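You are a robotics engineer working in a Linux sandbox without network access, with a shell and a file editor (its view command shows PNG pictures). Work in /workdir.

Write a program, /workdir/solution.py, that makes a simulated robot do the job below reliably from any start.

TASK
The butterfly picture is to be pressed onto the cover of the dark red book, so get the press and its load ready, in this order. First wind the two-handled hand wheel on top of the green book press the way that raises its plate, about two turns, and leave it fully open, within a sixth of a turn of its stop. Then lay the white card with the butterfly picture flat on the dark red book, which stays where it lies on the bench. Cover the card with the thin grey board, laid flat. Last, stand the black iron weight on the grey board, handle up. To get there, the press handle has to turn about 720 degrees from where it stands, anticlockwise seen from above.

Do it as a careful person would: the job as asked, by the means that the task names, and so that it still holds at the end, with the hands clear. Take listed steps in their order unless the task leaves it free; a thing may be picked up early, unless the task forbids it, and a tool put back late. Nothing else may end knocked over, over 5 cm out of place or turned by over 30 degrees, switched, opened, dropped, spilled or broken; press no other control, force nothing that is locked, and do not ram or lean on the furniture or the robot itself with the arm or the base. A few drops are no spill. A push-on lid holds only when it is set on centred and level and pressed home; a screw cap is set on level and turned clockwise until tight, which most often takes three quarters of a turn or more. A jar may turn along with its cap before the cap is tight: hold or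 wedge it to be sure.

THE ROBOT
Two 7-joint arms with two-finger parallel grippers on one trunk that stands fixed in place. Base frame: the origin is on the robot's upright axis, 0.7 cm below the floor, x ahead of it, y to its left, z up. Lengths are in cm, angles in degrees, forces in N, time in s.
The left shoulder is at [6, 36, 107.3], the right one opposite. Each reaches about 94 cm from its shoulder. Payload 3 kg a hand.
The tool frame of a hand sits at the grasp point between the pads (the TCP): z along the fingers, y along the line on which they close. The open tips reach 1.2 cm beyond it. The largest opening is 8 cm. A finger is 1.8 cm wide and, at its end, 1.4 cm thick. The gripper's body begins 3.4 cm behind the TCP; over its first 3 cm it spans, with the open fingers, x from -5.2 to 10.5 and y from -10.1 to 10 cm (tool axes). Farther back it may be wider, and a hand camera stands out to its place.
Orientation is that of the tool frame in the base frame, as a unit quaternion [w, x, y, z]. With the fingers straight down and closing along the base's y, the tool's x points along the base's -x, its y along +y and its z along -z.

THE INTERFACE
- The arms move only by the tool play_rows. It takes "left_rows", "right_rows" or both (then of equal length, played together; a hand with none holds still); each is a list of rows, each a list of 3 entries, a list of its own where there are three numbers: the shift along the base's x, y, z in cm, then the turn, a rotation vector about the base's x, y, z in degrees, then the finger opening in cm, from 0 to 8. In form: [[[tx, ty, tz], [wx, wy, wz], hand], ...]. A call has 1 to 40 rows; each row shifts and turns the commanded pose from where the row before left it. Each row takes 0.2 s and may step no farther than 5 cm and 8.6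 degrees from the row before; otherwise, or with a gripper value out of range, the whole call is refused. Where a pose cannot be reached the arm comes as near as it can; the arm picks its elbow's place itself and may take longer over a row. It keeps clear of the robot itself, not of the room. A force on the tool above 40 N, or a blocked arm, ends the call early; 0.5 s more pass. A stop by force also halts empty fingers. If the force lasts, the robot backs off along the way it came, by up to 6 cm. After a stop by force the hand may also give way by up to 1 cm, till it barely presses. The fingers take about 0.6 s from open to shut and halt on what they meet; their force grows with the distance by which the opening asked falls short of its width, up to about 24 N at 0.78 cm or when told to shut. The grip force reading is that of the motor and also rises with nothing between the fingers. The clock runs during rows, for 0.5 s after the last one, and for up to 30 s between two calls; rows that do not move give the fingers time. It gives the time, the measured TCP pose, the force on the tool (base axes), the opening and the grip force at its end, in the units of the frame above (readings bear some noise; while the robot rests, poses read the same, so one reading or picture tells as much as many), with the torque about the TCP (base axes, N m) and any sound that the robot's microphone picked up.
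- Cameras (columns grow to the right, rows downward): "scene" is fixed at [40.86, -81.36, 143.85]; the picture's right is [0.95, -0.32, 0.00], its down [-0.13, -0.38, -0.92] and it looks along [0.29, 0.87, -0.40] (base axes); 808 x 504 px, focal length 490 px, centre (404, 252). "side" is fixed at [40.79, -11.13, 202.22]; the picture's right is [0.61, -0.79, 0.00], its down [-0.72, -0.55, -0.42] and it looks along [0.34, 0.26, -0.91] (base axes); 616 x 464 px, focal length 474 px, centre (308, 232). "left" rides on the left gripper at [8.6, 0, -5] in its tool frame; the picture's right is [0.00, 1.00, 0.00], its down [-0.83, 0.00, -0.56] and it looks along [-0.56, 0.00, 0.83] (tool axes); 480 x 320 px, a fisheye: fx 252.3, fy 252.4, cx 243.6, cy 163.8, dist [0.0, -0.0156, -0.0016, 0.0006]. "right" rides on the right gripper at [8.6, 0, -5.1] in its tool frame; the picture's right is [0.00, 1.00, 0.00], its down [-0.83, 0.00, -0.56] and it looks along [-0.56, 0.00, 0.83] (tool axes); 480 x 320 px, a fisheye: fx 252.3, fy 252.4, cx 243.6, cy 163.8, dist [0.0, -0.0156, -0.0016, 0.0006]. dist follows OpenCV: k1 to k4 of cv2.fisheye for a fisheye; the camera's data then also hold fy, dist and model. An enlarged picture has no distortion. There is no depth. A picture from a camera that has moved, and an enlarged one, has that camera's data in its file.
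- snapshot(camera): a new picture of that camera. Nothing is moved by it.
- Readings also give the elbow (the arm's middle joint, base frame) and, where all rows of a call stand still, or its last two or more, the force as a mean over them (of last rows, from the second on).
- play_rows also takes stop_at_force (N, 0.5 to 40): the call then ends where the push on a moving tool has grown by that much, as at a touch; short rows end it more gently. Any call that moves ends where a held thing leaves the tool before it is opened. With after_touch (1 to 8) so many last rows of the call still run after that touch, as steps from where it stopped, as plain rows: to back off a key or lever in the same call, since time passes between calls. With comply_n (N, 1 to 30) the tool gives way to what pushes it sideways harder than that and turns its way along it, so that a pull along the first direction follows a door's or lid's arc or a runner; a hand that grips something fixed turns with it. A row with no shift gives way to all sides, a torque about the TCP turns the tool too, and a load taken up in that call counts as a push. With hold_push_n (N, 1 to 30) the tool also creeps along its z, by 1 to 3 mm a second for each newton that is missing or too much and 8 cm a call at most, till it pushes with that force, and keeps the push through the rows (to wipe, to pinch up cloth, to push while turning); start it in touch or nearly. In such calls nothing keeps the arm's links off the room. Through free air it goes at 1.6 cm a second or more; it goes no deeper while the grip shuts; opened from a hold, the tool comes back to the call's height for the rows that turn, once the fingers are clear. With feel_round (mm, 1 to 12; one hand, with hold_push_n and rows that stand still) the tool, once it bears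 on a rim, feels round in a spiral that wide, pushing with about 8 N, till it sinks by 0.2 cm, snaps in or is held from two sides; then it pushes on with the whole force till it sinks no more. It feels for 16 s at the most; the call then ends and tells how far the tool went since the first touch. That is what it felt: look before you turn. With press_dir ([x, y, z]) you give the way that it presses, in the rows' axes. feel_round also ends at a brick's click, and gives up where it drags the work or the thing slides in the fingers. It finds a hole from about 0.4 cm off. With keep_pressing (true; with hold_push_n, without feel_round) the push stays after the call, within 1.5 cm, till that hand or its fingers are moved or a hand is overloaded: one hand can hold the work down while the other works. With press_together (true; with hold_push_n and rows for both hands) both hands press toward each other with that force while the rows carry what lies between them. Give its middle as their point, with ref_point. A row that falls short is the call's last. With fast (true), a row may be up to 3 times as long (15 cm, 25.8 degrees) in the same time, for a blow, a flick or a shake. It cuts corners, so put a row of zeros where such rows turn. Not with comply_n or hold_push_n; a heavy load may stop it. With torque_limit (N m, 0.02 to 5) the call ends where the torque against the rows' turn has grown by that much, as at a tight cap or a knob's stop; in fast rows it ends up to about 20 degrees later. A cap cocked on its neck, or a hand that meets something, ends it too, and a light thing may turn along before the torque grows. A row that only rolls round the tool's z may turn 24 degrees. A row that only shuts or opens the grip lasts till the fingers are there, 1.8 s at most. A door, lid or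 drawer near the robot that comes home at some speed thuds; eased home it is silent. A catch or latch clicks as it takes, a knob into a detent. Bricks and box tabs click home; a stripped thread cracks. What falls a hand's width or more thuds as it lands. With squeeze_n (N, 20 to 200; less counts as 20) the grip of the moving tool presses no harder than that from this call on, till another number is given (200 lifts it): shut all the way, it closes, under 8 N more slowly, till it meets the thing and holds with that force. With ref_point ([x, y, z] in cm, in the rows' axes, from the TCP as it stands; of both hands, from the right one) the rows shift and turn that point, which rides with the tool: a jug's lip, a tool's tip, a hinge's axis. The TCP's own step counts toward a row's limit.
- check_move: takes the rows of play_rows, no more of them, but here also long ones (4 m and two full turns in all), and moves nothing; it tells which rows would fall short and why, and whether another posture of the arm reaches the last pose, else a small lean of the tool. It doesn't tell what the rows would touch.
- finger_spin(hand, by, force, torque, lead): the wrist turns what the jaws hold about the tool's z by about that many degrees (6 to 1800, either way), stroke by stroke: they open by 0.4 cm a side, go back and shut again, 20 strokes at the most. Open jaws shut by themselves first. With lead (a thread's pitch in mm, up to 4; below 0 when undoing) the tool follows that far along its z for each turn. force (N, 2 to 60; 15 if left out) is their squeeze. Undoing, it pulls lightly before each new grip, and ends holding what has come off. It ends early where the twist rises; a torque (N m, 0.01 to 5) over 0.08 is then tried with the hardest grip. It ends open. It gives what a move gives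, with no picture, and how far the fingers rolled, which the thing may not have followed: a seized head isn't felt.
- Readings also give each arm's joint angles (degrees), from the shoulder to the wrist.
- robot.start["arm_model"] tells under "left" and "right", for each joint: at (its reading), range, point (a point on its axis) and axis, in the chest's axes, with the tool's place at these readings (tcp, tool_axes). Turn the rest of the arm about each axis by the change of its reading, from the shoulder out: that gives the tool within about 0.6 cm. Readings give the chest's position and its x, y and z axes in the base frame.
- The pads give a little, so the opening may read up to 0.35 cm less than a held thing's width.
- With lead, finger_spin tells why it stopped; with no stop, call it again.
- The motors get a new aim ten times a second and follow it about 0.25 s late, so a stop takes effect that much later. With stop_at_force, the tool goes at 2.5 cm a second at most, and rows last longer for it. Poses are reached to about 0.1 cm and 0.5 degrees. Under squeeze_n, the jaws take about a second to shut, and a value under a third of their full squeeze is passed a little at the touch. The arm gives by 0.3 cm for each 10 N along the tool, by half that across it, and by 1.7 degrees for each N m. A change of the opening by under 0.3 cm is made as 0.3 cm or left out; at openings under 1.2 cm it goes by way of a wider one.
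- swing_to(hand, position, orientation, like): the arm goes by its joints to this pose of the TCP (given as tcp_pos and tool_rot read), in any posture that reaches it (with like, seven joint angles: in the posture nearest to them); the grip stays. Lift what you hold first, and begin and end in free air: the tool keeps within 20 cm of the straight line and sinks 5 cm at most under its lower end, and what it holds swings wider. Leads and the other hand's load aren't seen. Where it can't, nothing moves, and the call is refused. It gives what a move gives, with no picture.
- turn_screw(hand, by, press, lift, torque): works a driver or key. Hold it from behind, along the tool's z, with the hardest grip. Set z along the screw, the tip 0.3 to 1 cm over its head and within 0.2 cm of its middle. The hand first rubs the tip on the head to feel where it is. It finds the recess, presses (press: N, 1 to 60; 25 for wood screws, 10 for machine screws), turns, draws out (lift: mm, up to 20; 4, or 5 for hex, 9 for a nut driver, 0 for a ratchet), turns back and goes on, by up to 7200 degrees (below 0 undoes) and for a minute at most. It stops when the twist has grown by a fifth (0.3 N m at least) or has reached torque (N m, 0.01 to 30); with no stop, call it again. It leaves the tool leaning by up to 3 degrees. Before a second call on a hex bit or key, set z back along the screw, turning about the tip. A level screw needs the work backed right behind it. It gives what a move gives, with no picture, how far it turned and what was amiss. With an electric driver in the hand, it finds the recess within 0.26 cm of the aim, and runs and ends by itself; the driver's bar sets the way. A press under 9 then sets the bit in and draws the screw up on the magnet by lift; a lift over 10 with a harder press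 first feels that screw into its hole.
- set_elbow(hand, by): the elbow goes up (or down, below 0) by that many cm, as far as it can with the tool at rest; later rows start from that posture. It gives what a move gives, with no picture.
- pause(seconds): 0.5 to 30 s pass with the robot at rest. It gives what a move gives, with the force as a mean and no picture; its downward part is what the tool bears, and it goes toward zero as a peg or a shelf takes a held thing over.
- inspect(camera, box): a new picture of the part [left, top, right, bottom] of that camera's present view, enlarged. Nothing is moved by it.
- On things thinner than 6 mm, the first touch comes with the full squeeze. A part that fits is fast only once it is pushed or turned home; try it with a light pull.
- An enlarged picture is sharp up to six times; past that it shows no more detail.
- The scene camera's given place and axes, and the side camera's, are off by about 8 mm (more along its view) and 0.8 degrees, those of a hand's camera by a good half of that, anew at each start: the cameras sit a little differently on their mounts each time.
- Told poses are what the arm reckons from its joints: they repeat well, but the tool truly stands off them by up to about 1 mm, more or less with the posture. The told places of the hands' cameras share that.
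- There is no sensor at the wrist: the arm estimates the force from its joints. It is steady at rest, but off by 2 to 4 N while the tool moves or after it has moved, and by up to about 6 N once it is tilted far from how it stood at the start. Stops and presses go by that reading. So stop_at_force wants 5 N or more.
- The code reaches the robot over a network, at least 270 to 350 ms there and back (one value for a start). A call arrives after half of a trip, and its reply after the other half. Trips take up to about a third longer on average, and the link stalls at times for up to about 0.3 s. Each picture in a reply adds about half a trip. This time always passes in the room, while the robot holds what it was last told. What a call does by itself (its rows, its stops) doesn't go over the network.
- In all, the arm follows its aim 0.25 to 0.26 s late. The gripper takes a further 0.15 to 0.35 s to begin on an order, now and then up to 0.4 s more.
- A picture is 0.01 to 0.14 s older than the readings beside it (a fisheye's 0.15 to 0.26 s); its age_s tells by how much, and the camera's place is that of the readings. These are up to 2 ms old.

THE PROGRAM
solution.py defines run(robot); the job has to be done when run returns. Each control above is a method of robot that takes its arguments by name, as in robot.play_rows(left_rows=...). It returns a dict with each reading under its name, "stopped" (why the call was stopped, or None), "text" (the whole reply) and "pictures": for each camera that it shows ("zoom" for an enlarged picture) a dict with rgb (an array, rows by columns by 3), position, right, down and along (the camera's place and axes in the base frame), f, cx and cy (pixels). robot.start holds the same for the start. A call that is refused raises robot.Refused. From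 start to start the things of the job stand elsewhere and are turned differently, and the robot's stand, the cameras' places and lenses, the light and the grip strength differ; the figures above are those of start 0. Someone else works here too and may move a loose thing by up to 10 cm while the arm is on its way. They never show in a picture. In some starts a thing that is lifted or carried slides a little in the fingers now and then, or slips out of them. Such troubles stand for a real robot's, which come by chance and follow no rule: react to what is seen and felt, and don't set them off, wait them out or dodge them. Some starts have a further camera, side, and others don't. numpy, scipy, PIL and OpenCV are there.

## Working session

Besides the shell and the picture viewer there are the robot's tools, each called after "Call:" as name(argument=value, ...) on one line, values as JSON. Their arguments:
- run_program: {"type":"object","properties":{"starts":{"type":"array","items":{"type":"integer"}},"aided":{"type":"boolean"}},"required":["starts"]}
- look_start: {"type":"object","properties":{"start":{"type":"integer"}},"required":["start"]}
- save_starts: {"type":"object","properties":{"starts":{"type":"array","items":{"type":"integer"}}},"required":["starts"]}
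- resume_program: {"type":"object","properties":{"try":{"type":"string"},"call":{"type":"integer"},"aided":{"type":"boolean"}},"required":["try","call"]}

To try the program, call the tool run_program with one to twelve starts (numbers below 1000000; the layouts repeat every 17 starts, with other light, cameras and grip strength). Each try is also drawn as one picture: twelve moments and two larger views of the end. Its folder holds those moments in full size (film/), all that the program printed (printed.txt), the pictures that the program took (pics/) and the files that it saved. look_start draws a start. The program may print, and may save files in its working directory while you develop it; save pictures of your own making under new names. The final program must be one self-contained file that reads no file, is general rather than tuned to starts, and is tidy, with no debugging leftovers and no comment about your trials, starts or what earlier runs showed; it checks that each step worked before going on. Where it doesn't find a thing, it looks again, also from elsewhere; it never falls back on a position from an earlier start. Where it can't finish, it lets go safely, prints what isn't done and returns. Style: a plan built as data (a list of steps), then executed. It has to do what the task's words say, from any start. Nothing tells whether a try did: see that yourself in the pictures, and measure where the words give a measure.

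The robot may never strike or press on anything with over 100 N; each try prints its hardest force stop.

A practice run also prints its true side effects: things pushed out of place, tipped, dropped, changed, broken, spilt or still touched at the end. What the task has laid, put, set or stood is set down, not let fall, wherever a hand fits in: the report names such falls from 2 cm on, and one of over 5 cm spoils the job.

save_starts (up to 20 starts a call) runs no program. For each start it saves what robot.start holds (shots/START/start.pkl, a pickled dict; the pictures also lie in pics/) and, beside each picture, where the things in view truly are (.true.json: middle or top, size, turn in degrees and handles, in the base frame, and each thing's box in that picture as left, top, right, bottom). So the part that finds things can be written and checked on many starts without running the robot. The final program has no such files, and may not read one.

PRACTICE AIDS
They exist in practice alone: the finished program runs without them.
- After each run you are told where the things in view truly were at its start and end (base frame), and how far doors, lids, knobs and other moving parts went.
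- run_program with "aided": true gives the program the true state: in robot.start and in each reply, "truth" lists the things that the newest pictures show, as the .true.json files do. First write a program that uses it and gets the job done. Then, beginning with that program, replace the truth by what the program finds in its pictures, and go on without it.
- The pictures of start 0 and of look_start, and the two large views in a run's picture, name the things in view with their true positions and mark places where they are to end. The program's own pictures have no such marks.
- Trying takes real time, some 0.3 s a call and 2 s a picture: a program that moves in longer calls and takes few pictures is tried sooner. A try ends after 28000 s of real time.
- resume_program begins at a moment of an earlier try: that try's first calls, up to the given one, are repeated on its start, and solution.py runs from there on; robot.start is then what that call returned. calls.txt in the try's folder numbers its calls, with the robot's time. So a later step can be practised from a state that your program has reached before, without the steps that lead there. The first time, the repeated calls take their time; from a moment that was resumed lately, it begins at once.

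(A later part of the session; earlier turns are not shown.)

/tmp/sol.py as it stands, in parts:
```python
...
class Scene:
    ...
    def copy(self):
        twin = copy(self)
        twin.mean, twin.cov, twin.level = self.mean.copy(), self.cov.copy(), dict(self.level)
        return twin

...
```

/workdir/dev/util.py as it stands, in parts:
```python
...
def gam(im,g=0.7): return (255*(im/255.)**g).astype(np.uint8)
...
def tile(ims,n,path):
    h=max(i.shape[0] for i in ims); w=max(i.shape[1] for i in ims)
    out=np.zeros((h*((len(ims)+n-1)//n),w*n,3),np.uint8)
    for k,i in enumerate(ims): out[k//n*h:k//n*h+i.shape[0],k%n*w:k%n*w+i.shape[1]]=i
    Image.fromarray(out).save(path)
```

Call:
run_program(starts=[110,111,112,113,114,115,116,117,118,119,120,121])

```text
start 110: the program ran to its end; ended at 651 s after 274 calls; force stops 0; side effects: none; picture: runs/051_start110/film.png
truly, at the start (base frame, cm): press handle middle [37.6, 79.5, 110.2], turned to 720.0 degrees (shut 0.0, open 2340.0); mounted butterfly drawing middle [33.5, 56.4, 83.0], turned 142.0 degrees; red book middle [59.2, 59.0, 84.6], turned 151.0 degrees; cover board middle [66.0, 34.6, 83.0], turned 129.0 degrees; iron weight middle [75.8, 56.9, 86.7], turned -134.0 degrees
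truly, at the end (base frame, cm): press handle middle [37.6, 79.5, 112.2], turned to 0.0 degrees (shut 0.0, open 2340.0); mounted butterfly drawing middle [59.0, 58.6, 86.4], turned 151.0 degrees; red book middle [59.2, 59.0, 84.6], turned 151.0 degrees; cover board middle [59.0, 58.4, 86.6], turned -119.0 degrees; iron weight middle [59.1, 58.5, 90.5], turned 151.0 degrees
truly, parts that move: press handle turns from 0 (shut) to 2340 (open) degrees: 720 at the start, 0 to 720 on the way, 0 at the end; press platen slides from 0 (shut) to 65 (open) mm: 20 at the start, 0 to 20 on the way, 0 at the end; left bench drawer slides from 0 (shut) to 320 (open) mm: 47.4 at the start, 47.4 to 47.4 on the way, 47.4 at the end; right bench drawer slides from 0 (shut) to 320 (open) mm: 0 at the start, 0 to 0 on the way, 0 at the end
Done: find the press and its load
Done: wind the press fully open
Done: lay the card on the book
cover the card with the board: the board is not seen where it was
Done: cover the card with the board
Done: stand the weight on the board
Done: take the hands clear

start 111: the program ran to its end; ended at 756 s after 316 calls; force stops 1, the hardest at 40 N; side effects: none; picture: runs/051_start111/film.png
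truly, at the start (base frame, cm): press handle middle [79.7, 25.9, 110.0], turned to 720.0 degrees (shut 0.0, open 2340.0); mounted butterfly drawing middle [60.8, 17.6, 82.7], turned 91.0 degrees; red book middle [68.3, -7.5, 84.4], turned 92.0 degrees; cover board middle [66.2, -21.4, 82.8], turned 91.0 degrees; iron weight middle [93.9, -9.5, 86.5], turned -135.0 degrees
truly, at the end (base frame, cm): press handle middle [79.7, 25.9, 112.0], turned to 0.0 degrees (shut 0.0, open 2340.0); mounted butterfly drawing middle [67.9, -7.6, 86.1], turned 92.0 degrees; red book middle [68.3, -7.5, 84.4], turned 92.0 degrees; cover board middle [68.0, -7.4, 86.3], turned -179.0 degrees; iron weight middle [67.9, -7.3, 90.3], turned -88.0 degrees
truly, parts that move: press handle turns from 0 (shut) to 2340 (open) degrees: 720 at the start, -0 to 720.1 on the way, 0 at the end; press platen slides from 0 (shut) to 65 (open) mm: 20 at the start, 0 to 20 on the way, 0 at the end; left bench drawer slides from 0 (shut) to 320 (open) mm: 0 at the start, 0 to 0 on the way, 0 at the end; right bench drawer slides from 0 (shut) to 320 (open) mm: 0 at the start, 0 to 0 on the way, 0 at the end
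Done: find the press and its load
Done: wind the press fully open
Done: lay the card on the book
cover the card with the board: the board is not seen where it was
cover the card with the board: stopped in row 3 (right hand): the force on the tool passed its limit at 40 N (the readings are from after the stop); the commanded pose is now the measured one
cover the card with the board: the board is not seen where it was
Done: cover the card with the board
Done: stand the weight on the board
Done: take the hands clear

start 112: the program ran to its end; ended at 631 s after 253 calls; force stops 0; side effects: none; picture: runs/051_start112/film.png
truly, at the start (base frame, cm): press handle middle [83.0, 18.7, 109.2], turned to 720.0 degrees (shut 0.0, open 2340.0); mounted butterfly drawing middle [63.5, 11.5, 81.9], turned 86.0 degrees; red book middle [81.7, -14.5, 83.5], turned -89.0 degrees; cover board middle [62.0, -31.1, 82.0], turned -97.0 degrees; iron weight middle [79.9, -34.2, 85.7], turned -100.0 degrees
truly, at the end (base frame, cm): press handle middle [83.0, 18.7, 111.2], turned to 0.1 degrees (shut 0.0, open 2340.0); mounted butterfly drawing middle [81.3, -14.6, 85.3], turned 91.0 degrees; red book middle [81.8, -14.5, 83.5], turned -89.0 degrees; cover board middle [81.2, -14.7, 85.5], turned -179.0 degrees; iron weight middle [81.2, -14.7, 89.5], turned -90.0 degrees
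truly, parts that move: press handle turns from 0 (shut) to 2340 (open) degrees: 720 at the start, -0 to 720.1 on the way, 0.1 at the end; press platen slides from 0 (shut) to 65 (open) mm: 20 at the start, 0 to 20 on the way, 0 at the end; left bench drawer slides from 0 (shut) to 320 (open) mm: 0 at the start, 0 to 0 on the way, 0 at the end; right bench drawer slides from 0 (shut) to 320 (open) mm: 0 at the start, 0 to 0 on the way, 0 at the end
Done: find the press and its load
Done: wind the press fully open
Done: lay the card on the book
Done: cover the card with the board
Done: stand the weight on the board
Done: take the hands clear

start 113: the program ran to its end; ended at 625 s after 260 calls; force stops 0; side effects: none; picture: runs/051_start113/film.png
truly, at the start (base frame, cm): press handle middle [82.1, 28.5, 108.8], turned to 720.0 degrees (shut 0.0, open 2340.0); mounted butterfly drawing middle [64.0, 16.5, 81.6], turned 104.0 degrees; red book middle [76.6, -1.8, 83.2], turned 95.0 degrees; cover board middle [75.8, -21.4, 81.6], turned 170.0 degrees; iron weight middle [93.7, -19.9, 85.3], turned -19.0 degrees
truly, at the end (base frame, cm): press handle middle [82.1, 28.5, 110.8], turned to 0.0 degrees (shut 0.0, open 2340.0); mounted butterfly drawing middle [76.1, -1.8, 85.0], turned 95.0 degrees; red book middle [76.6, -1.8, 83.2], turned 95.0 degrees; cover board middle [76.0, -1.8, 85.2], turned -175.0 degrees; iron weight middle [75.9, -1.7, 89.1], turned 4.0 degrees
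truly, parts that move: press handle turns from 0 (shut) to 2340 (open) degrees: 720 at the start, -0 to 720.1 on the way, 0 at the end; press platen slides from 0 (shut) to 65 (open) mm: 20 at the start, 0 to 20 on the way, 0 at the end; left bench drawer slides from 0 (shut) to 320 (open) mm: 31.9 at the start, 31.9 to 31.9 on the way, 31.9 at the end; right bench drawer slides from 0 (shut) to 320 (open) mm: 0 at the start, 0 to 0 on the way, 0 at the end
Done: find the press and its load
Done: wind the press fully open
Done: lay the card on the book
Done: cover the card with the board
Done: stand the weight on the board
Done: take the hands clear

start 114: the program ran to its end; ended at 567 s after 242 calls; force stops 0; side effects: none; picture: runs/051_start114/film.png
truly, at the start (base frame, cm): press handle middle [87.2, 15.3, 110.1], turned to 720.0 degrees (shut 0.0, open 2340.0); mounted butterfly drawing middle [66.3, 5.3, 82.8], turned 80.0 degrees; red book middle [76.4, -14.2, 84.4], turned 85.0 degrees; cover board middle [70.6, -32.1, 82.8], turned 170.0 degrees; iron weight middle [89.8, -33.7, 86.5], turned -145.0 degrees
truly, at the end (base frame, cm): press handle middle [87.2, 15.3, 112.1], turned to 0.0 degrees (shut 0.0, open 2340.0); mounted butterfly drawing middle [76.0, -14.1, 86.2], turned 84.0 degrees; red book middle [76.4, -14.2, 84.4], turned 85.0 degrees; cover board middle [76.0, -14.0, 86.4], turned 174.0 degrees; iron weight middle [75.9, -14.0, 90.3], turned -97.0 degrees
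truly, parts that move: press handle turns from 0 (shut) to 2340 (open) degrees: 720 at the start, -0 to 720.1 on the way, 0 at the end; press platen slides from 0 (shut) to 65 (open) mm: 20 at the start, 0 to 20 on the way, 0 at the end; left bench drawer slides from 0 (shut) to 320 (open) mm: 28.7 at the start, 28.7 to 28.7 on the way, 28.7 at the end; right bench drawer slides from 0 (shut) to 320 (open) mm: 0 at the start, 0 to 0 on the way, 0 at the end
Done: find the press and its load
Done: wind the press fully open
Done: lay the card on the book
Done: cover the card with the board
Done: stand the weight on the board
Done: take the hands clear

start 115: the program ran to its end; ended at 617 s after 250 calls; force stops 1, the hardest at 40 N; side effects: none; picture: runs/051_start115/film.png
truly, at the start (base frame, cm): press handle middle [81.1, 20.7, 108.4], turned to 720.0 degrees (shut 0.0, open 2340.0); mounted butterfly drawing middle [61.5, 13.8, 81.1], turned 85.0 degrees; red book middle [62.7, -8.2, 82.8], turned 83.0 degrees; cover board middle [64.7, -25.2, 81.2], turned 107.0 degrees; iron weight middle [86.6, -20.9, 84.9], turned -48.0 degrees
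truly, at the end (base frame, cm): press handle middle [81.1, 20.7, 110.4], turned to 0.0 degrees (shut 0.0, open 2340.0); mounted butterfly drawing middle [62.5, -8.3, 84.5], turned 82.0 degrees; red book middle [62.7, -8.2, 82.8], turned 83.0 degrees; cover board middle [62.3, -8.3, 84.7], turned 172.0 degrees; iron weight middle [62.5, -8.2, 88.7], turned -97.0 degrees
truly, parts that move: press handle turns from 0 (shut) to 2340 (open) degrees: 720 at the start, 0 to 720.1 on the way, 0 at the end; press platen slides from 0 (shut) to 65 (open) mm: 20 at the start, 0 to 20 on the way, 0 at the end; left bench drawer slides from 0 (shut) to 320 (open) mm: 0 at the start, 0 to 0 on the way, 0 at the end; right bench drawer slides from 0 (shut) to 320 (open) mm: 0 at the start, 0 to 0 on the way, 0 at the end
Done: find the press and its load
Done: wind the press fully open
Done: lay the card on the book
cover the card with the board: stopped in row 3 (right hand): the force on the tool passed its limit at 40 N (the readings are from after the stop); the commanded pose is now the measured one
Done: cover the card with the board
Done: stand the weight on the board
Done: take the hands clear

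start 116: the program ran to its end; ended at 743 s after 311 calls; force stops 0; side effects: none; picture: runs/051_start116/film.png
truly, at the start (base frame, cm): press handle middle [51.2, 73.4, 108.4], turned to 720.0 degrees (shut 0.0, open 2340.0); mounted butterfly drawing middle [42.9, 54.5, 81.1], turned 133.0 degrees; red book middle [65.2, 46.5, 82.7], turned 133.0 degrees; cover board middle [76.1, 31.7, 81.1], turned -69.0 degrees; iron weight middle [93.7, 39.0, 84.9], turned 46.0 degrees
truly, at the end (base frame, cm): press handle middle [51.2, 73.4, 110.4], turned to 0.0 degrees (shut 0.0, open 2340.0); mounted butterfly drawing middle [65.4, 46.7, 84.5], turned 42.0 degrees; red book middle [65.2, 46.5, 82.7], turned 133.0 degrees; cover board middle [65.3, 46.7, 84.7], turned -48.0 degrees; iron weight middle [65.5, 46.7, 88.6], turned 42.0 degrees
truly, parts that move: press handle turns from 0 (shut) to 2340 (open) degrees: 720 at the start, 0 to 720 on the way, 0 at the end; right bench drawer slides from 0 (shut) to 320 (open) mm: 0 at the start, 0 to 0 on the way, 0 at the end; left bench drawer slides from 0 (shut) to 320 (open) mm: 40.1 at the start, 40.1 to 40.1 on the way, 40.1 at the end; press platen slides from 0 (shut) to 65 (open) mm: 20 at the start, 0 to 20 on the way, 0 at the end
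Done: find the press and its load
wind the press fully open: the wheel is not seen where it was
Done: wind the press fully open
Done: lay the card on the book
Done: cover the card with the board
Done: stand the weight on the board
Done: take the hands clear

start 117: the program ran to its end; ended at 640 s after 260 calls; force stops 1, the hardest at 40 N; side effects: none; picture: runs/051_start117/film.png
truly, at the start (base frame, cm): press handle middle [84.4, 19.4, 110.1], turned to 720.0 degrees (shut 0.0, open 2340.0); mounted butterfly drawing middle [64.8, 12.0, 82.8], turned 85.0 degrees; red book middle [74.1, -9.8, 84.4], turned 85.0 degrees; cover board middle [67.1, -24.1, 82.8], turned 86.0 degrees; iron weight middle [87.0, -27.8, 86.6], turned -80.0 degrees
truly, at the end (base frame, cm): press handle middle [84.4, 19.4, 112.1], turned to 0.0 degrees (shut 0.0, open 2340.0); mounted butterfly drawing middle [73.8, -9.7, 86.2], turned 86.0 degrees; red book middle [74.1, -9.8, 84.4], turned 85.0 degrees; cover board middle [73.8, -9.8, 86.4], turned 175.0 degrees; iron weight middle [73.7, -10.1, 90.3], turned -95.0 degrees
truly, parts that move: press handle turns from 0 (shut) to 2340 (open) degrees: 720 at the start, 0 to 720.1 on the way, 0 at the end; press platen slides from 0 (shut) to 65 (open) mm: 20 at the start, 0 to 20 on the way, 0 at the end; left bench drawer slides from 0 (shut) to 320 (open) mm: 25.7 at the start, 25.7 to 25.7 on the way, 25.7 at the end; right bench drawer slides from 0 (shut) to 320 (open) mm: 0 at the start, 0 to 0 on the way, 0 at the end
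Done: find the press and its load
Done: wind the press fully open
Done: lay the card on the book
cover the card with the board: the board is not seen where it was
cover the card with the board: stopped in row 3 (right hand): the force on the tool passed its limit at 40 N (the readings are from after the stop); the commanded pose is now the measured one
Done: cover the card with the board
Done: stand the weight on the board
Done: take the hands clear

start 118: the program ran to its end; ended at 632 s after 246 calls; force stops 0; side effects: none; picture: runs/051_start118/film.png
truly, at the start (base frame, cm): press handle middle [85.6, 28.3, 109.4], turned to 720.0 degrees (shut 0.0, open 2340.0); mounted butterfly drawing middle [65.5, 22.1, 82.2], turned -83.0 degrees; red book middle [78.7, -3.9, 83.8], turned -84.0 degrees; cover board middle [70.1, -21.8, 82.2], turned 90.0 degrees; iron weight middle [90.8, -21.1, 85.9], turned -106.0 degrees
truly, at the end (base frame, cm): press handle middle [85.6, 28.3, 111.4], turned to 0.0 degrees (shut 0.0, open 2340.0); mounted butterfly drawing middle [78.3, -4.0, 85.6], turned -84.0 degrees; red book middle [78.7, -3.9, 83.8], turned -84.0 degrees; cover board middle [78.2, -4.1, 85.8], turned -174.0 degrees; iron weight middle [78.1, -4.0, 89.7], turned -85.0 degrees
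truly, parts that move: press handle turns from 0 (shut) to 2340 (open) degrees: 720 at the start, 0 to 720.2 on the way, 0 at the end; press platen slides from 0 (shut) to 65 (open) mm: 20 at the start, 0 to 20 on the way, 0 at the end; left bench drawer slides from 0 (shut) to 320 (open) mm: 57.2 at the start, 57.2 to 57.2 on the way, 57.2 at the end; right bench drawer slides from 0 (shut) to 320 (open) mm: 28.2 at the start, 28.2 to 28.2 on the way, 28.2 at the end
Done: find the press and its load
Done: wind the press fully open
Done: lay the card on the book
cover the card with the board: the board is not seen where it was
Done: cover the card with the board
Done: stand the weight on the board
Done: take the hands clear

start 119: the program ran to its end; ended at 671 s after 280 calls; force stops 0; side effects: none; picture: runs/051_start119/film.png
truly, at the start (base frame, cm): press handle middle [83.0, 26.0, 110.0], turned to 720.0 degrees (shut 0.0, open 2340.0); mounted butterfly drawing middle [64.0, 18.7, 82.7], turned 90.0 degrees; red book middle [75.0, -2.3, 84.4], turned 90.0 degrees; cover board middle [66.7, -21.8, 82.8], turned 156.0 degrees; iron weight middle [80.7, -24.8, 86.5], turned -134.0 degrees
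truly, at the end (base frame, cm): press handle middle [83.0, 26.0, 112.0], turned to 0.0 degrees (shut 0.0, open 2340.0); mounted butterfly drawing middle [74.6, -2.5, 86.1], turned 90.0 degrees; red book middle [75.0, -2.3, 84.4], turned 90.0 degrees; cover board middle [74.7, -2.4, 86.3], turned 179.0 degrees; iron weight middle [74.6, -2.3, 90.3], turned -91.0 degrees
truly, parts that move: press handle turns from 0 (shut) to 2340 (open) degrees: 720 at the start, 0 to 720.2 on the way, 0 at the end; press platen slides from 0 (shut) to 65 (open) mm: 20 at the start, 0 to 20 on the way, 0 at the end; left bench drawer slides from 0 (shut) to 320 (open) mm: 0 at the start, 0 to 0 on the way, 0 at the end; right bench drawer slides from 0 (shut) to 320 (open) mm: 0 at the start, 0 to 0 on the way, 0 at the end
Done: find the press and its load
Done: wind the press fully open
Done: lay the card on the book
cover the card with the board: the board is not seen where it was
Done: cover the card with the board
Done: stand the weight on the board
Done: take the hands clear

start 120: the program ran to its end; ended at 626 s after 254 calls; force stops 0; side effects: none; picture: runs/051_start120/film.png
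truly, at the start (base frame, cm): press handle middle [81.9, 15.7, 109.9], turned to 720.0 degrees (shut 0.0, open 2340.0); mounted butterfly drawing middle [62.5, 6.2, 82.6], turned 87.0 degrees; red book middle [70.9, -12.5, 84.2], turned 84.0 degrees; cover board middle [60.8, -34.7, 82.7], turned -97.0 degrees; iron weight middle [90.8, -21.6, 86.4], turned -95.0 degrees
truly, at the end (base frame, cm): press handle middle [81.9, 15.7, 111.9], turned to 0.0 degrees (shut 0.0, open 2340.0); mounted butterfly drawing middle [70.7, -12.4, 86.0], turned 84.0 degrees; red book middle [70.9, -12.5, 84.2], turned 84.0 degrees; cover board middle [70.7, -12.6, 86.2], turned -6.0 degrees; iron weight middle [70.6, -12.6, 90.2], turned -96.0 degrees
truly, parts that move: press handle turns from 0 (shut) to 2340 (open) degrees: 720 at the start, 0 to 720 on the way, 0 at the end; press platen slides from 0 (shut) to 65 (open) mm: 20 at the start, 0 to 20 on the way, 0 at the end; left bench drawer slides from 0 (shut) to 320 (open) mm: 0 at the start, 0 to 0 on the way, 0 at the end; right bench drawer slides from 0 (shut) to 320 (open) mm: 0 at the start, 0 to 0 on the way, 0 at the end
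Done: find the press and its load
Done: wind the press fully open
Done: lay the card on the book
Done: cover the card with the board
Done: stand the weight on the board
Done: take the hands clear

start 121: the program ran to its end; ended at 614 s after 243 calls; force stops 0; side effects: none; picture: runs/051_start121/film.png
truly, at the start (base frame, cm): press handle middle [89.4, 15.4, 108.4], turned to 720.0 degrees (shut 0.0, open 2340.0); mounted butterfly drawing middle [69.6, 8.5, 81.1], turned 84.0 degrees; red book middle [75.3, -14.5, 82.7], turned -4.0 degrees; cover board middle [70.8, -30.8, 81.2], turned 85.0 degrees; iron weight middle [89.7, -27.5, 84.9], turned -10.0 degrees
truly, at the end (base frame, cm): press handle middle [89.4, 15.4, 110.4], turned to 0.1 degrees (shut 0.0, open 2340.0); mounted butterfly drawing middle [75.7, -14.6, 84.5], turned 86.0 degrees; red book middle [75.3, -14.5, 82.7], turned -4.0 degrees; cover board middle [75.6, -14.7, 84.7], turned 176.0 degrees; iron weight middle [75.6, -14.6, 88.6], turned -92.0 degrees
truly, parts that move: press handle turns from 0 (shut) to 2340 (open) degrees: 720 at the start, 0 to 720 on the way, 0.1 at the end; press platen slides from 0 (shut) to 65 (open) mm: 20 at the start, 0 to 20 on the way, 0 at the end; left bench drawer slides from 0 (shut) to 320 (open) mm: 0 at the start, 0 to 0 on the way, 0 at the end; right bench drawer slides from 0 (shut) to 320 (open) mm: 0 at the start, 0 to 0 on the way, 0 at the end
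Done: find the press and its load
Done: wind the press fully open
Done: lay the card on the book
Done: cover the card with the board
Done: stand the weight on the board
Done: take the hands clear
```

```bash
cd /workdir; for s in 111 115 117; do echo "== $s"; grep -n -B7 -A2 "passed its limit" runs/051_start$s/calls.txt | cut -c1-260; done; head -5 runs/051_start111/calls.txt | cut -c1-300
```

```text
== 111
== 115
== 117
1 0.2 s snapshot
2 1.6 s snapshot
3 3.9 s play_rows
4 6.7 s play_rows
5 7.0 s snapshot
```

View /workdir/runs/051_start111/film.png

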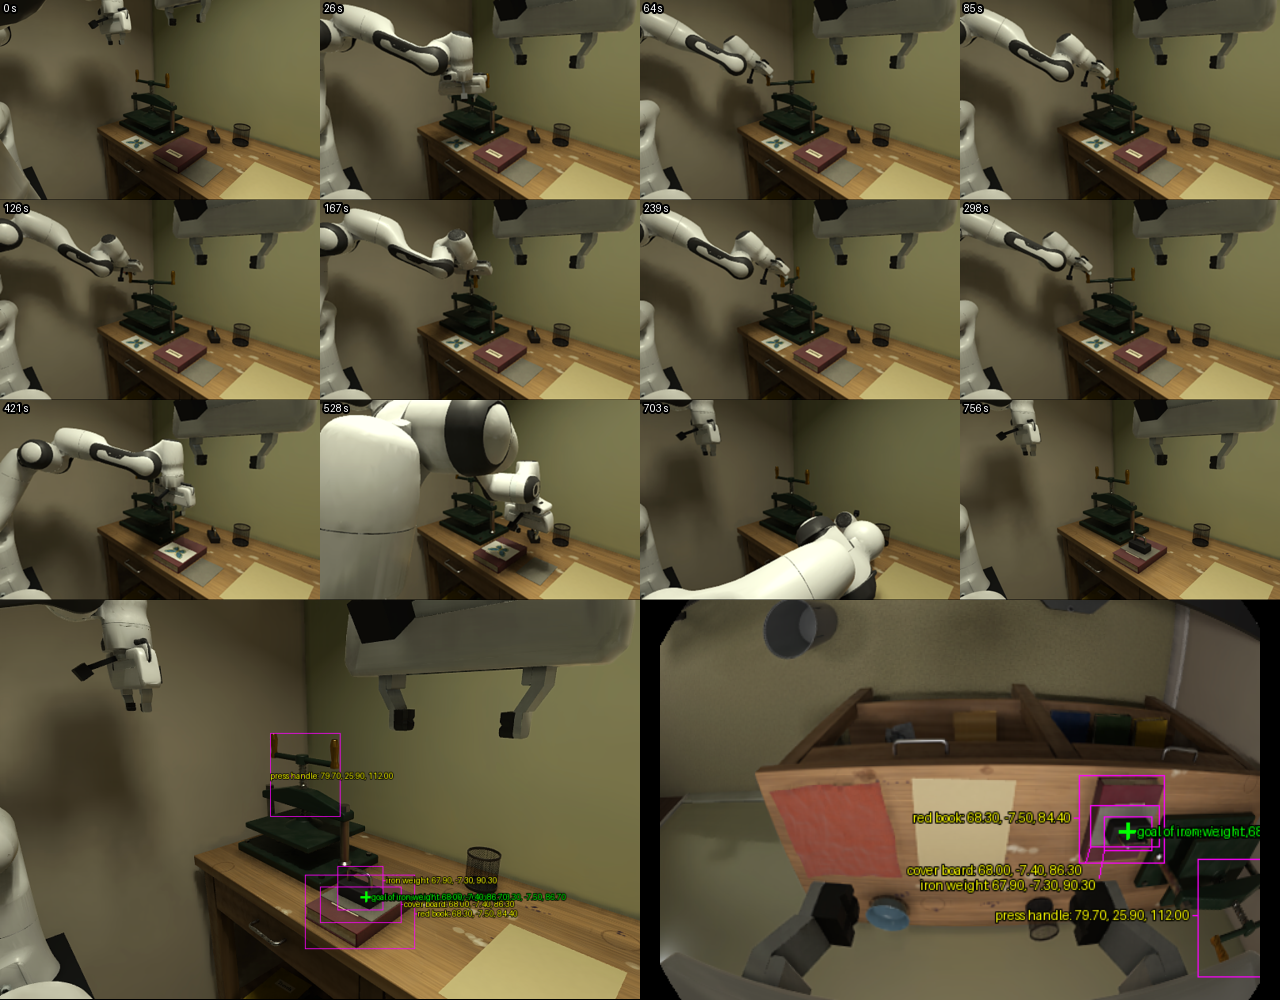

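```bash
cd /workdir; for r in 046 047 048 049; do echo "== $r"; diff <(cat runs/045_start91/solution.py) runs/${r}_start91/solution.py | grep '^>' | tail -22 | cut -c1-220; head -c 1800 runs/${r}_start91/printed.txt; done; grep -h -B4 "STOP" runs/0{35,39,45,50}_*/log.txt | grep -v ' look ' | cut -c1-170
```

```text
== 046
> np.set_printoptions(precision=2,suppress=True)
>     a=Arm(robot,'left'); a.gap=a.pose.gap=6.5; d=-heading(0.09); print(a.pose.p,a.force,a.width)
>     home=a.pose; rng=np.random.default_rng(0)
>     for i in range(60):
>         s=a.pose; f=a.force; sign=1 if i%2==0 else -1
>         try: a.move(s,s.shifted(d*sign*1.38),step=0.5); print('.',end='')
>         except Trouble as e: print('\n',i,str(e)[:20],f,a.pose.p-s.p,a.force)
>         a.move(a.pose.shifted(UP*rng.uniform(0.8,1.2)),step=0.8); a.lower(2.5)
>     print(a.pose.p-home.p)
[60.07 21.48 84.27] [-0.1 -0.4  7.5] 6.5
............................................................[ 0.01 -0.03  0.02]
== 047
> import time
> np.set_printoptions(precision=2,suppress=True)
>     a=Arm(robot,'left'); a.gap=a.pose.gap=6.5; d=-heading(0.09); print(a.pose.p,a.force,a.width)
>     home=a.pose; rng=np.random.default_rng(0)
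>     for i in range(160):
>         s=a.pose; f=a.force; time.sleep(rng.uniform(0.1,0.6))
>         try:
>             a.move(s,s.shifted(d*1.38),step=0.5); print('.',end=''); a.move(s,step=0.5)
>         except Trouble as e: print('\n',i,str(e)[:20],f,a.pose.p-s.p,a.force)
>         a.move(a.pose.shifted(UP),step=0.8);a.move(home.shifted(UP*rng.uniform(0.8,1.2)+rng.normal(size=3)*[.2,.1,0]),step=0.8); a.lower(2.5)
>     print(a.pose.p-home.p)
[60.08 21.47 84.29] [-0.1 -0.4  7.5] 6.5
...........................................
 42 stopped in row 3 (le [ 1.  -0.9  5.5] [-0.97 -0.09  0.  ] [0.4 0.4 1.7]
..
 44 stopped in row 3 (le [-0.8  1.9  6. ] [-0.8  -0.15  0.  ] [ 1.1 -0.9  0. ]
.
 45 stopped in row 3 (le [-0.9 -0.2  6. ] [-0.82 -0.11  0.  ] [ 1.5  0.5 -0.9]
.
 46 stopped in row 3 (le [-0.5 -0.4  7.7] [-0.51 -0.12  0.  ] [ 0.1 -0.7 -1.2]
.
 47 stopped in row 3 (le [-1.7  0.5  6.5] [-0.97 -0.21  0.  ] [ 1.   0.9 -0.2]
.
 48 stopped in row 3 (le [-2.8  0.4  6.3] [-0.86 -0.11 -0.02] [1.  0.2 0.4]
.
 49 stopped in row 3 (le [-1.  -0.8  6.5] [-0.76 -0.13  0.01] [ 1.8 -0.7 -1.5]
.
 50 stopped in row 3 (le [0.  0.2 6.2] [-1.01 -0.11  0.01] [ 1.6  0.1 -0.8]
.
 51 stopped in row 3 (le [-0.9  1.6  6.1] [-0.86 -0.15  0.  ] [ 0.9 -0.9  0.3]
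.
 52 stopped in row 3 (le [-1.2  0.4  7.4] [-0.67 -0.15 -0.01] [ 0.9  0.1 -0.1]
..
 54 stopped in row 3 (le [ 1.8 -0.5  6.3] [-1.01 -0.06  0.02] [ 0.6 -1.2  0. ]
.
 55 stopped in row 3 (le [-1.3  0.5  6.6] [-0.8  -0.12  0.01] [ 0.5 -0.5  1.3]
..
 57 stopped in row 3 (le [-1.   0.5  7.9] [-0.78 -0.13  0.  ] [ 1.2 -0.6 -0.6]
..
 59 stopped in row 3 (le [-0.3 -0.2  6.6] [-0.72 -0.21  0.03] [ 1.7 -0.3  0.4]
.
 60 stopped in row 3 (le [-1.3 -0.6  5.9] [-0.93 -0.09 -0.01] [ 0.9 -0.4 -1.3]
..
 62 stopped in row 3 (le [-0.6  1.4  8.2] [-0.83 -0.06  0.02] [ 1.  -0.5  0.2]
.
 63 stopped in row 3 (le [-0.8  1.3  7.2] [-0.95 -0.11 -0.01] [ 1.1 -0.8  0.9]
.
 64 stopped in row 3 (le [-1.   0.8  6.7] [-0.85 -0.15 -0.01] [ 1.3 -1.4 -0.9]
..
 66 stopped in row 3 (le [-1.   0.7  7.1] [-0.91 -0.13  0.01] [ 1.3 -0.4  0.8]
.
 67 stopped in row 3 (le [-2.6 -0.3  6. ] [-0.74 -0.15  0.03] [ 1.3 -0.5  0.4]
..
 69 stopped in row 3 (le [-1.6  0.4  5.9] [-1.   -0.14  0.01] [-0.1  0.5 -0.4]
.
 70 stopped in r== 048
> import time
> np.set_printoptions(precision=2,suppress=True)
>     a=Arm(robot,'left'); a.gap=a.pose.gap=6.5; home=a.pose; rng=np.random.default_rng(0); time.sleep(0.25)
>     for i in range(150):
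>         s=a.pose; f=a.force; k=1 if i%2==0 else -1
>         rows=[[[0,0,0],[0,0,0],6.5]]+[[[-0.4569*k,-0.0416*k,0],[0,0,-0.0038*k],6.5]]*6
>         r=robot.play_rows(left_rows=rows); a.read(r)
>         if r['stopped']: print('\n',i,r['t'],r['stopped'][:20],f,a.pose.p-s.p,a.force); a.move(a.pose.shifted(UP*0.3)); a.lower(1); a.move(s.shifted(np.array([-0.4569*k,-0.0416*k,0])*6),step=0.2)
>         else: print('%.0f'%a.force[2],end=' ')
>         a.move(a.pose.shifted(UP*rng.uniform(0.8,1.2)),step=0.8); a.lower(2.5); time.sleep(rng.uniform(0.4,0.9))
6 7 6 5 6 4 5 5 5 5 5 7 3 5 4 6 6 6 4 6 4 5 8 5 5 6 6 7 5 6 4 6 5 6 4 7 5 7 5 7 
 40 710.1 stopped in row 3 (le [-0.3  0.1  6.1] [ 0.02 -0.02  0.02] [ 1.5  0.3 -0.8]
6 5 7 4 7 4 7 6 8 7 7 5 8 5 7 5 7 4 6 6 6 4 6 3 7 5 6 5 5 3 7 4 7 4 6 4 7 4 5 4 8 6 7 7 8 5 6 6 6 6 8 4 8 5 7 6 5 5 8 6 
 101 1218.8 stopped in row 3 (le [-0.2  1.7  5.5] [ 0.13 -0.03  0.01] [ 2.5 -0.4 -0.5]
3 7 4 7 4 7 3 6 3 8 5 8 3 6 5 7 4 7 3 5 3 7 5 7 4 7 4 6 4 8 5 7 4 6 6 8 4 6 4 7 4 6 3 8 3 7 3 7 == 049
> import time
> np.set_printoptions(precision=2,suppress=True)
>     a=Arm(robot,'left'); a.gap=a.pose.gap=6.5; home=a.pose; rng=np.random.default_rng(0); time.sleep(0.25); d=-heading(0.09)
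>     for i in range(260):
>         s=a.pose; f=a.force; k=1 if i%2==0 else -1
>         goal=replace(home,p=np.append((home.p+d*(k>0)*1.7)[:2],s.p[2]))
>         fine=subdivide([s,goal],0.12,0.7*DEG)
>         try:
>             if a.move(*fine[:5],*fine[5::4],goal,stop_at_force=18): print('\n',i,'halt',f,a.pose.p-s.p,a.force)
>             else: print('.',end='')
>         except Trouble as e: print('\n',i,str(e)[:20],f,a.pose.p-s.p,a.force)
>         a.move(a.pose.shifted(UP*rng.uniform(0.8,1.2)),step=0.8); a.lower(2.5); time.sleep(rng.uniform(0.4,0.9))
....................................................................................................
 100 stopped in row 3 (le [-1.9  0.6  6.6] [-0.02  0.02  0.01] [ 1.3 -0.6  0.3]
............................
 129 stopped in row 2 (le [-0.6  1.1  5.4] [0.03 0.02 0.02] [ 2.4 -0.1  1.5]
..................................................................................................................................[218 t534 c42]  choose slide ('0.76', 'left', 'swing 91', '1.00 0.00 1.01 1.50 1 6.50')
[226 t551 c42]  touched card -0.05
[227 t553 c42]   STOP play_rows stopped in row 3 (left hand): the force on the tool passed its limit at 40 N (the readings are from after the stop); the commanded pose is
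--
[159 t371 c9]  choose slide ('0.93', 'left', '', '1.00 1.00 -0.09 1.50 1 6.50')
[165 t385 c9]  touched card 0.08
[166 t386 c9]   STOP play_rows stopped in row 3 (left hand): the force on the tool passed its limit at 40 N (the readings are from after the stop); the commanded pose is 
--
[151 t367 c8]  choose slide ('0.87', 'left', '', '1.00 0.00 0.09 1.50 1 6.50')
[157 t382 c8]  touched card 0.03
[158 t384 c8]   STOP play_rows stopped in row 3 (left hand): the force on the tool passed its limit at 40 N (the readings are from after the stop); the commanded pose is 
--
[151 t364 c8]  choose slide ('0.85', 'left', '', '1.00 0.00 0.01 1.50 1 6.50')
[157 t379 c8]  touched card -0.09
[158 t380 c8]   STOP play_rows stopped in row 3 (left hand): the force on the tool passed its limit at 40 N (the readings are from after the stop); the commanded pose is 
--
[221 t535 c28]  choose slide ('1.00', 'right', '', '1.00 1.00 0.01 1.50 1 6.50')
[227 t554 c28]  touched board 0.03
[228 t556 c28]   STOP play_rows stopped in row 3 (right hand): the force on the tool passed its limit at 40 N (the readings are from after the stop); the commanded pose i
--
[218 t531 c53]  choose slide ('0.94', 'left', '', '1.00 0.00 1.05 1.50 1 6.50')
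[224 t546 c53]  touched card 0.01
[225 t549 c53]   STOP play_rows stopped in row 3 (left hand): the force on the tool passed its limit at 40 N (the readings are from after the stop); the commanded pose is
--
[205 t509 c35]   detour 1.00 n2 cpu 0.3
[213 t525 c35]  touched card 0.04
[214 t528 c35]   STOP play_rows stopped in row 3 (left hand): the force on the tool passed its limit at 40 N (the readings are from after the stop); the commanded pose is
```

```bash
cd /workdir; for s in 111 115 117; do echo "== $s"; awk '$1>175 && $1<260' runs/051_start$s/calls.txt | sed 's/play_rows/p/; s/snapshot/S/; s/ s / /' | tr '\n' ';' | cut -c1-1300; echo; done
```

```text
== 111
176 416.1 p;177 416.4 S;178 421.1 p;179 421.4 S;180 423.8 p;181 429.6 p;182 431.1 p;183 431.4 S;184 433.8 p;185 435.4 p;186 437.2 p;187 437.5 S;188 439.1 p;189 439.4 S;190 441.9 p;191 447.6 p;192 449.0 p;193 449.4 S;194 451.2 p;195 452.8 p;196 454.6 p;197 454.9 S;198 456.4 p;199 456.7 S;200 459.1 p;201 464.9 p;202 466.3 p;203 466.6 S;204 468.2 p;205 469.9 p;206 471.7 p;207 472.0 S;208 473.4 p;209 473.7 S;210 476.1 p;211 481.7 p;212 483.1 p;213 483.4 S;214 485.0 p;215 486.6 p;216 488.4 p;217 488.8 S;218 501.2 p;219 504.8 p;220 505.1 S;221 507.7 p;222 513.2 p;223 514.6 p;224 515.0 S;225 516.5 pause;226 517.9 p;227 521.9 p;228 527.6 p;229 529.4 p;230 530.8 p;231 531.1 S;232 542.0 p;233 542.3 S;234 544.9 p;235 550.5 p;236 551.9 p;237 552.2 S;238 553.8 p;239 555.1 pause;240 556.5 p;241 560.5 p;242 566.2 p;243 568.0 p;244 570.0 p;245 570.3 S;246 581.1 p;247 581.5 S;248 584.0 p;249 589.6 p;250 591.1 p;251 591.4 S;252 593.0 pause;253 594.4 p;254 598.4 p;255 604.0 p;256 605.8 p;257 607.2 p;258 607.5 S;259 617.6 p;

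== 115
176 433.0 p;177 438.7 p;178 440.2 p;179 440.7 S;180 443.1 p;181 444.8 p;182 446.8 p;183 447.2 S;184 454.8 swing_to;185 456.8 swing_to;186 460.4 p;187 460.8 S;188 463.4 p;189 469.1 p;190 470.5 p;191 470.9 S;192 472.5 p;193 474.0 pause;194 475.5 p;195 479.6 p;196 485.3 p;197 486.9 p;198 488.9 p;199 489.2 S;200 496.0 p;201 496.4 S;202 499.1 p;203 504.7 p;204 506.2 p;205 506.6 S;206 512.7 p;207 514.4 p;208 516.3 p;209 516.6 S;210 521.3 p;211 521.6 S;212 523.7 p;213 524.0 S;214 531.4 p;215 533.3 p;216 534.5 p;217 542.2 p;218 544.0 p;219 549.0 p;220 551.4 p;221 551.8 S;222 555.3 p;223 555.6 S;224 558.9 p;225 564.2 p;226 565.7 p;227 566.1 S;228 567.8 p;229 569.5 p;230 571.3 p;231 571.7 S;232 574.9 p;233 575.3 S;234 577.8 p;235 578.2 S;236 584.9 p;237 585.2 S;238 587.7 p;239 588.1 S;240 591.1 p;241 593.0 p;242 594.5 p;243 600.0 p;244 603.4 p;245 604.9 p;246 606.8 p;247 610.9 p;248 612.8 p;249 613.1 S;250 616.9 swing_to;

== 117
176 424.2 S;177 426.7 p;178 432.2 p;179 433.6 p;180 433.9 S;181 436.3 p;182 438.0 p;183 439.8 p;184 440.1 S;185 449.4 p;186 449.7 S;187 452.3 p;188 458.1 p;189 459.6 p;190 459.9 S;191 461.4 pause;192 462.8 p;193 466.9 p;194 472.5 p;195 474.1 p;196 475.5 p;197 475.9 S;198 485.6 p;199 485.9 S;200 488.4 p;201 494.0 p;202 495.4 p;203 495.8 S;204 497.2 p;205 498.6 pause;206 500.0 p;207 504.2 p;208 509.8 p;209 511.7 p;210 513.5 p;211 513.8 S;212 523.0 p;213 523.4 S;214 525.8 p;215 531.3 p;216 532.7 p;217 533.0 S;218 538.3 p;219 539.9 p;220 541.7 p;221 542.0 S;222 547.5 p;223 547.9 S;224 550.0 p;225 550.4 S;226 557.7 p;227 559.5 p;228 560.5 p;229 569.4 p;230 571.0 p;231 573.0 p;232 577.9 p;233 580.3 p;234 580.6 S;235 584.3 p;236 584.6 S;237 588.0 p;238 593.7 p;239 595.1 p;240 595.4 S;241 597.0 p;242 598.7 p;243 600.5 p;244 600.9 S;245 606.4 p;246 606.7 S;247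 609.0 p;248 609.3 S;249 612.4 p;250 614.2 p;251 615.6 p;252 621.0 p;253 624.5 p;254 625.9 p;255 627.9 p;256 632.0 p;257 633.8 p;258 634.1 S;259 637.8 swing_to;
```

```bash
cd /workdir; grep -h -o "row [0-9]* ([a-z]* hand): the force on the tool passed its limit at [0-9]* N" runs/*/printed.txt | sed 's/ (.*limit//' | sort | uniq -c | sort -rn | head -20; grep -h -o "stopped in row.\{0,140\}" runs/*/printed.txt | sed 's/[0-9.]\+/N/g; s/left\|right/X/' | sort | uniq -c | sort -rn | head -8 | cut -c1-200; ls runs/051_start111/pics | sed -n '60,100p' | grep png | tr '\n' ' '
```

```text
     13 row 3 at 40 N
      2 row 5 at 41 N
      2 row 3 at 44 N
      2 row 11 at 40 N
      1 row 8 at 55 N
      1 row 8 at 50 N
      1 row 7 at 58 N
      1 row 7 at 50 N
      1 row 6 at 58 N
      1 row 6 at 50 N
      1 row 6 at 40 N
      1 row 5 at 40 N
      1 row 4 at 72 N
      1 row 4 at 44 N
      1 row 4 at 43 N
      1 row 4 at 40 N
      1 row 27 at 61 N
      1 row 13 at 40 N
      1 row 10 at 40 N
      1 row 1 at 40 N
     24 stopped in row N (X hand): the force on the tool passed its limit at N N (the readings are from after the stop); the commanded pose is now the measure
     13 stopped in row N (X hand): the held thing left the tool; the commanded pose is now the measured one
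      7 stopped in row N (X hand): the force on the tool passed its limit at N N (the readings are from after the stop); the commanded pose is now the measur
      5 stopped in row N (le [-N  N  N] [-N -N -N] [N N N]
      4 stopped in row N (le [-N  N  N] [-N -N -N] [ N  N -N]
      4 stopped in row N (le [-N  N  N] [-N -N  N  ] [N N N]
      4 stopped in row N (le [-N  N  N] [-N -N  N  ] [ N -N  N]
      3 stopped in row N (le [-N  N  N] [-N -N -N] [ N -N  N]
238_left.png 240_left.png 244_left.png 249_left.png 251_left.png 255_left.png 259_left.png 263_right.png 267_right.png 275_right.png 277_right.png 281_right.png 290_right.png 292_right.png 297_right.png 304_right.png 306_right.png 311_right.png 315_right.png 317_right.png 319_right.png 
```

```bash
cd /workdir/dev; cat > tmp.py <<'E'
import glob,cv2,numpy as np
from util import gam,tile
ims=[]
for s in(110,111,116,117,118,119):
    d=f'../runs/051_start{s}'; C=[l.split() for l in open(d+'/calls.txt')]
    P=[p for p in sorted(glob.glob(d+'/pics/*.png')) if '/000_' not in p]; S=[i for i,c in enumerate(C) if c[-1]=='snapshot']
    assert len(P)==len(S),(len(P),len(S))
    for p,i in zip(P,S):
        if i+1<len(C) and C[i+1][-1]=='pause':
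            im=gam(cv2.imread(p)[...,::-1].copy()); im=np.ascontiguousarray(im); cv2.putText(im,f'{s} c{i+1}',(2,12),0,0.45,(255,255,0)); ims.append(im); print(p)
tile(ims,3,'/workdir/pics/m.png')
E
python tmp.py
```

```text
../runs/051_start110/pics/257_left.png
../runs/051_start111/pics/267_right.png
../runs/051_start111/pics/297_right.png
../runs/051_start116/pics/097_left.png
../runs/051_start117/pics/232_right.png
../runs/051_start118/pics/233_right.png
../runs/051_start119/pics/269_right.png
```

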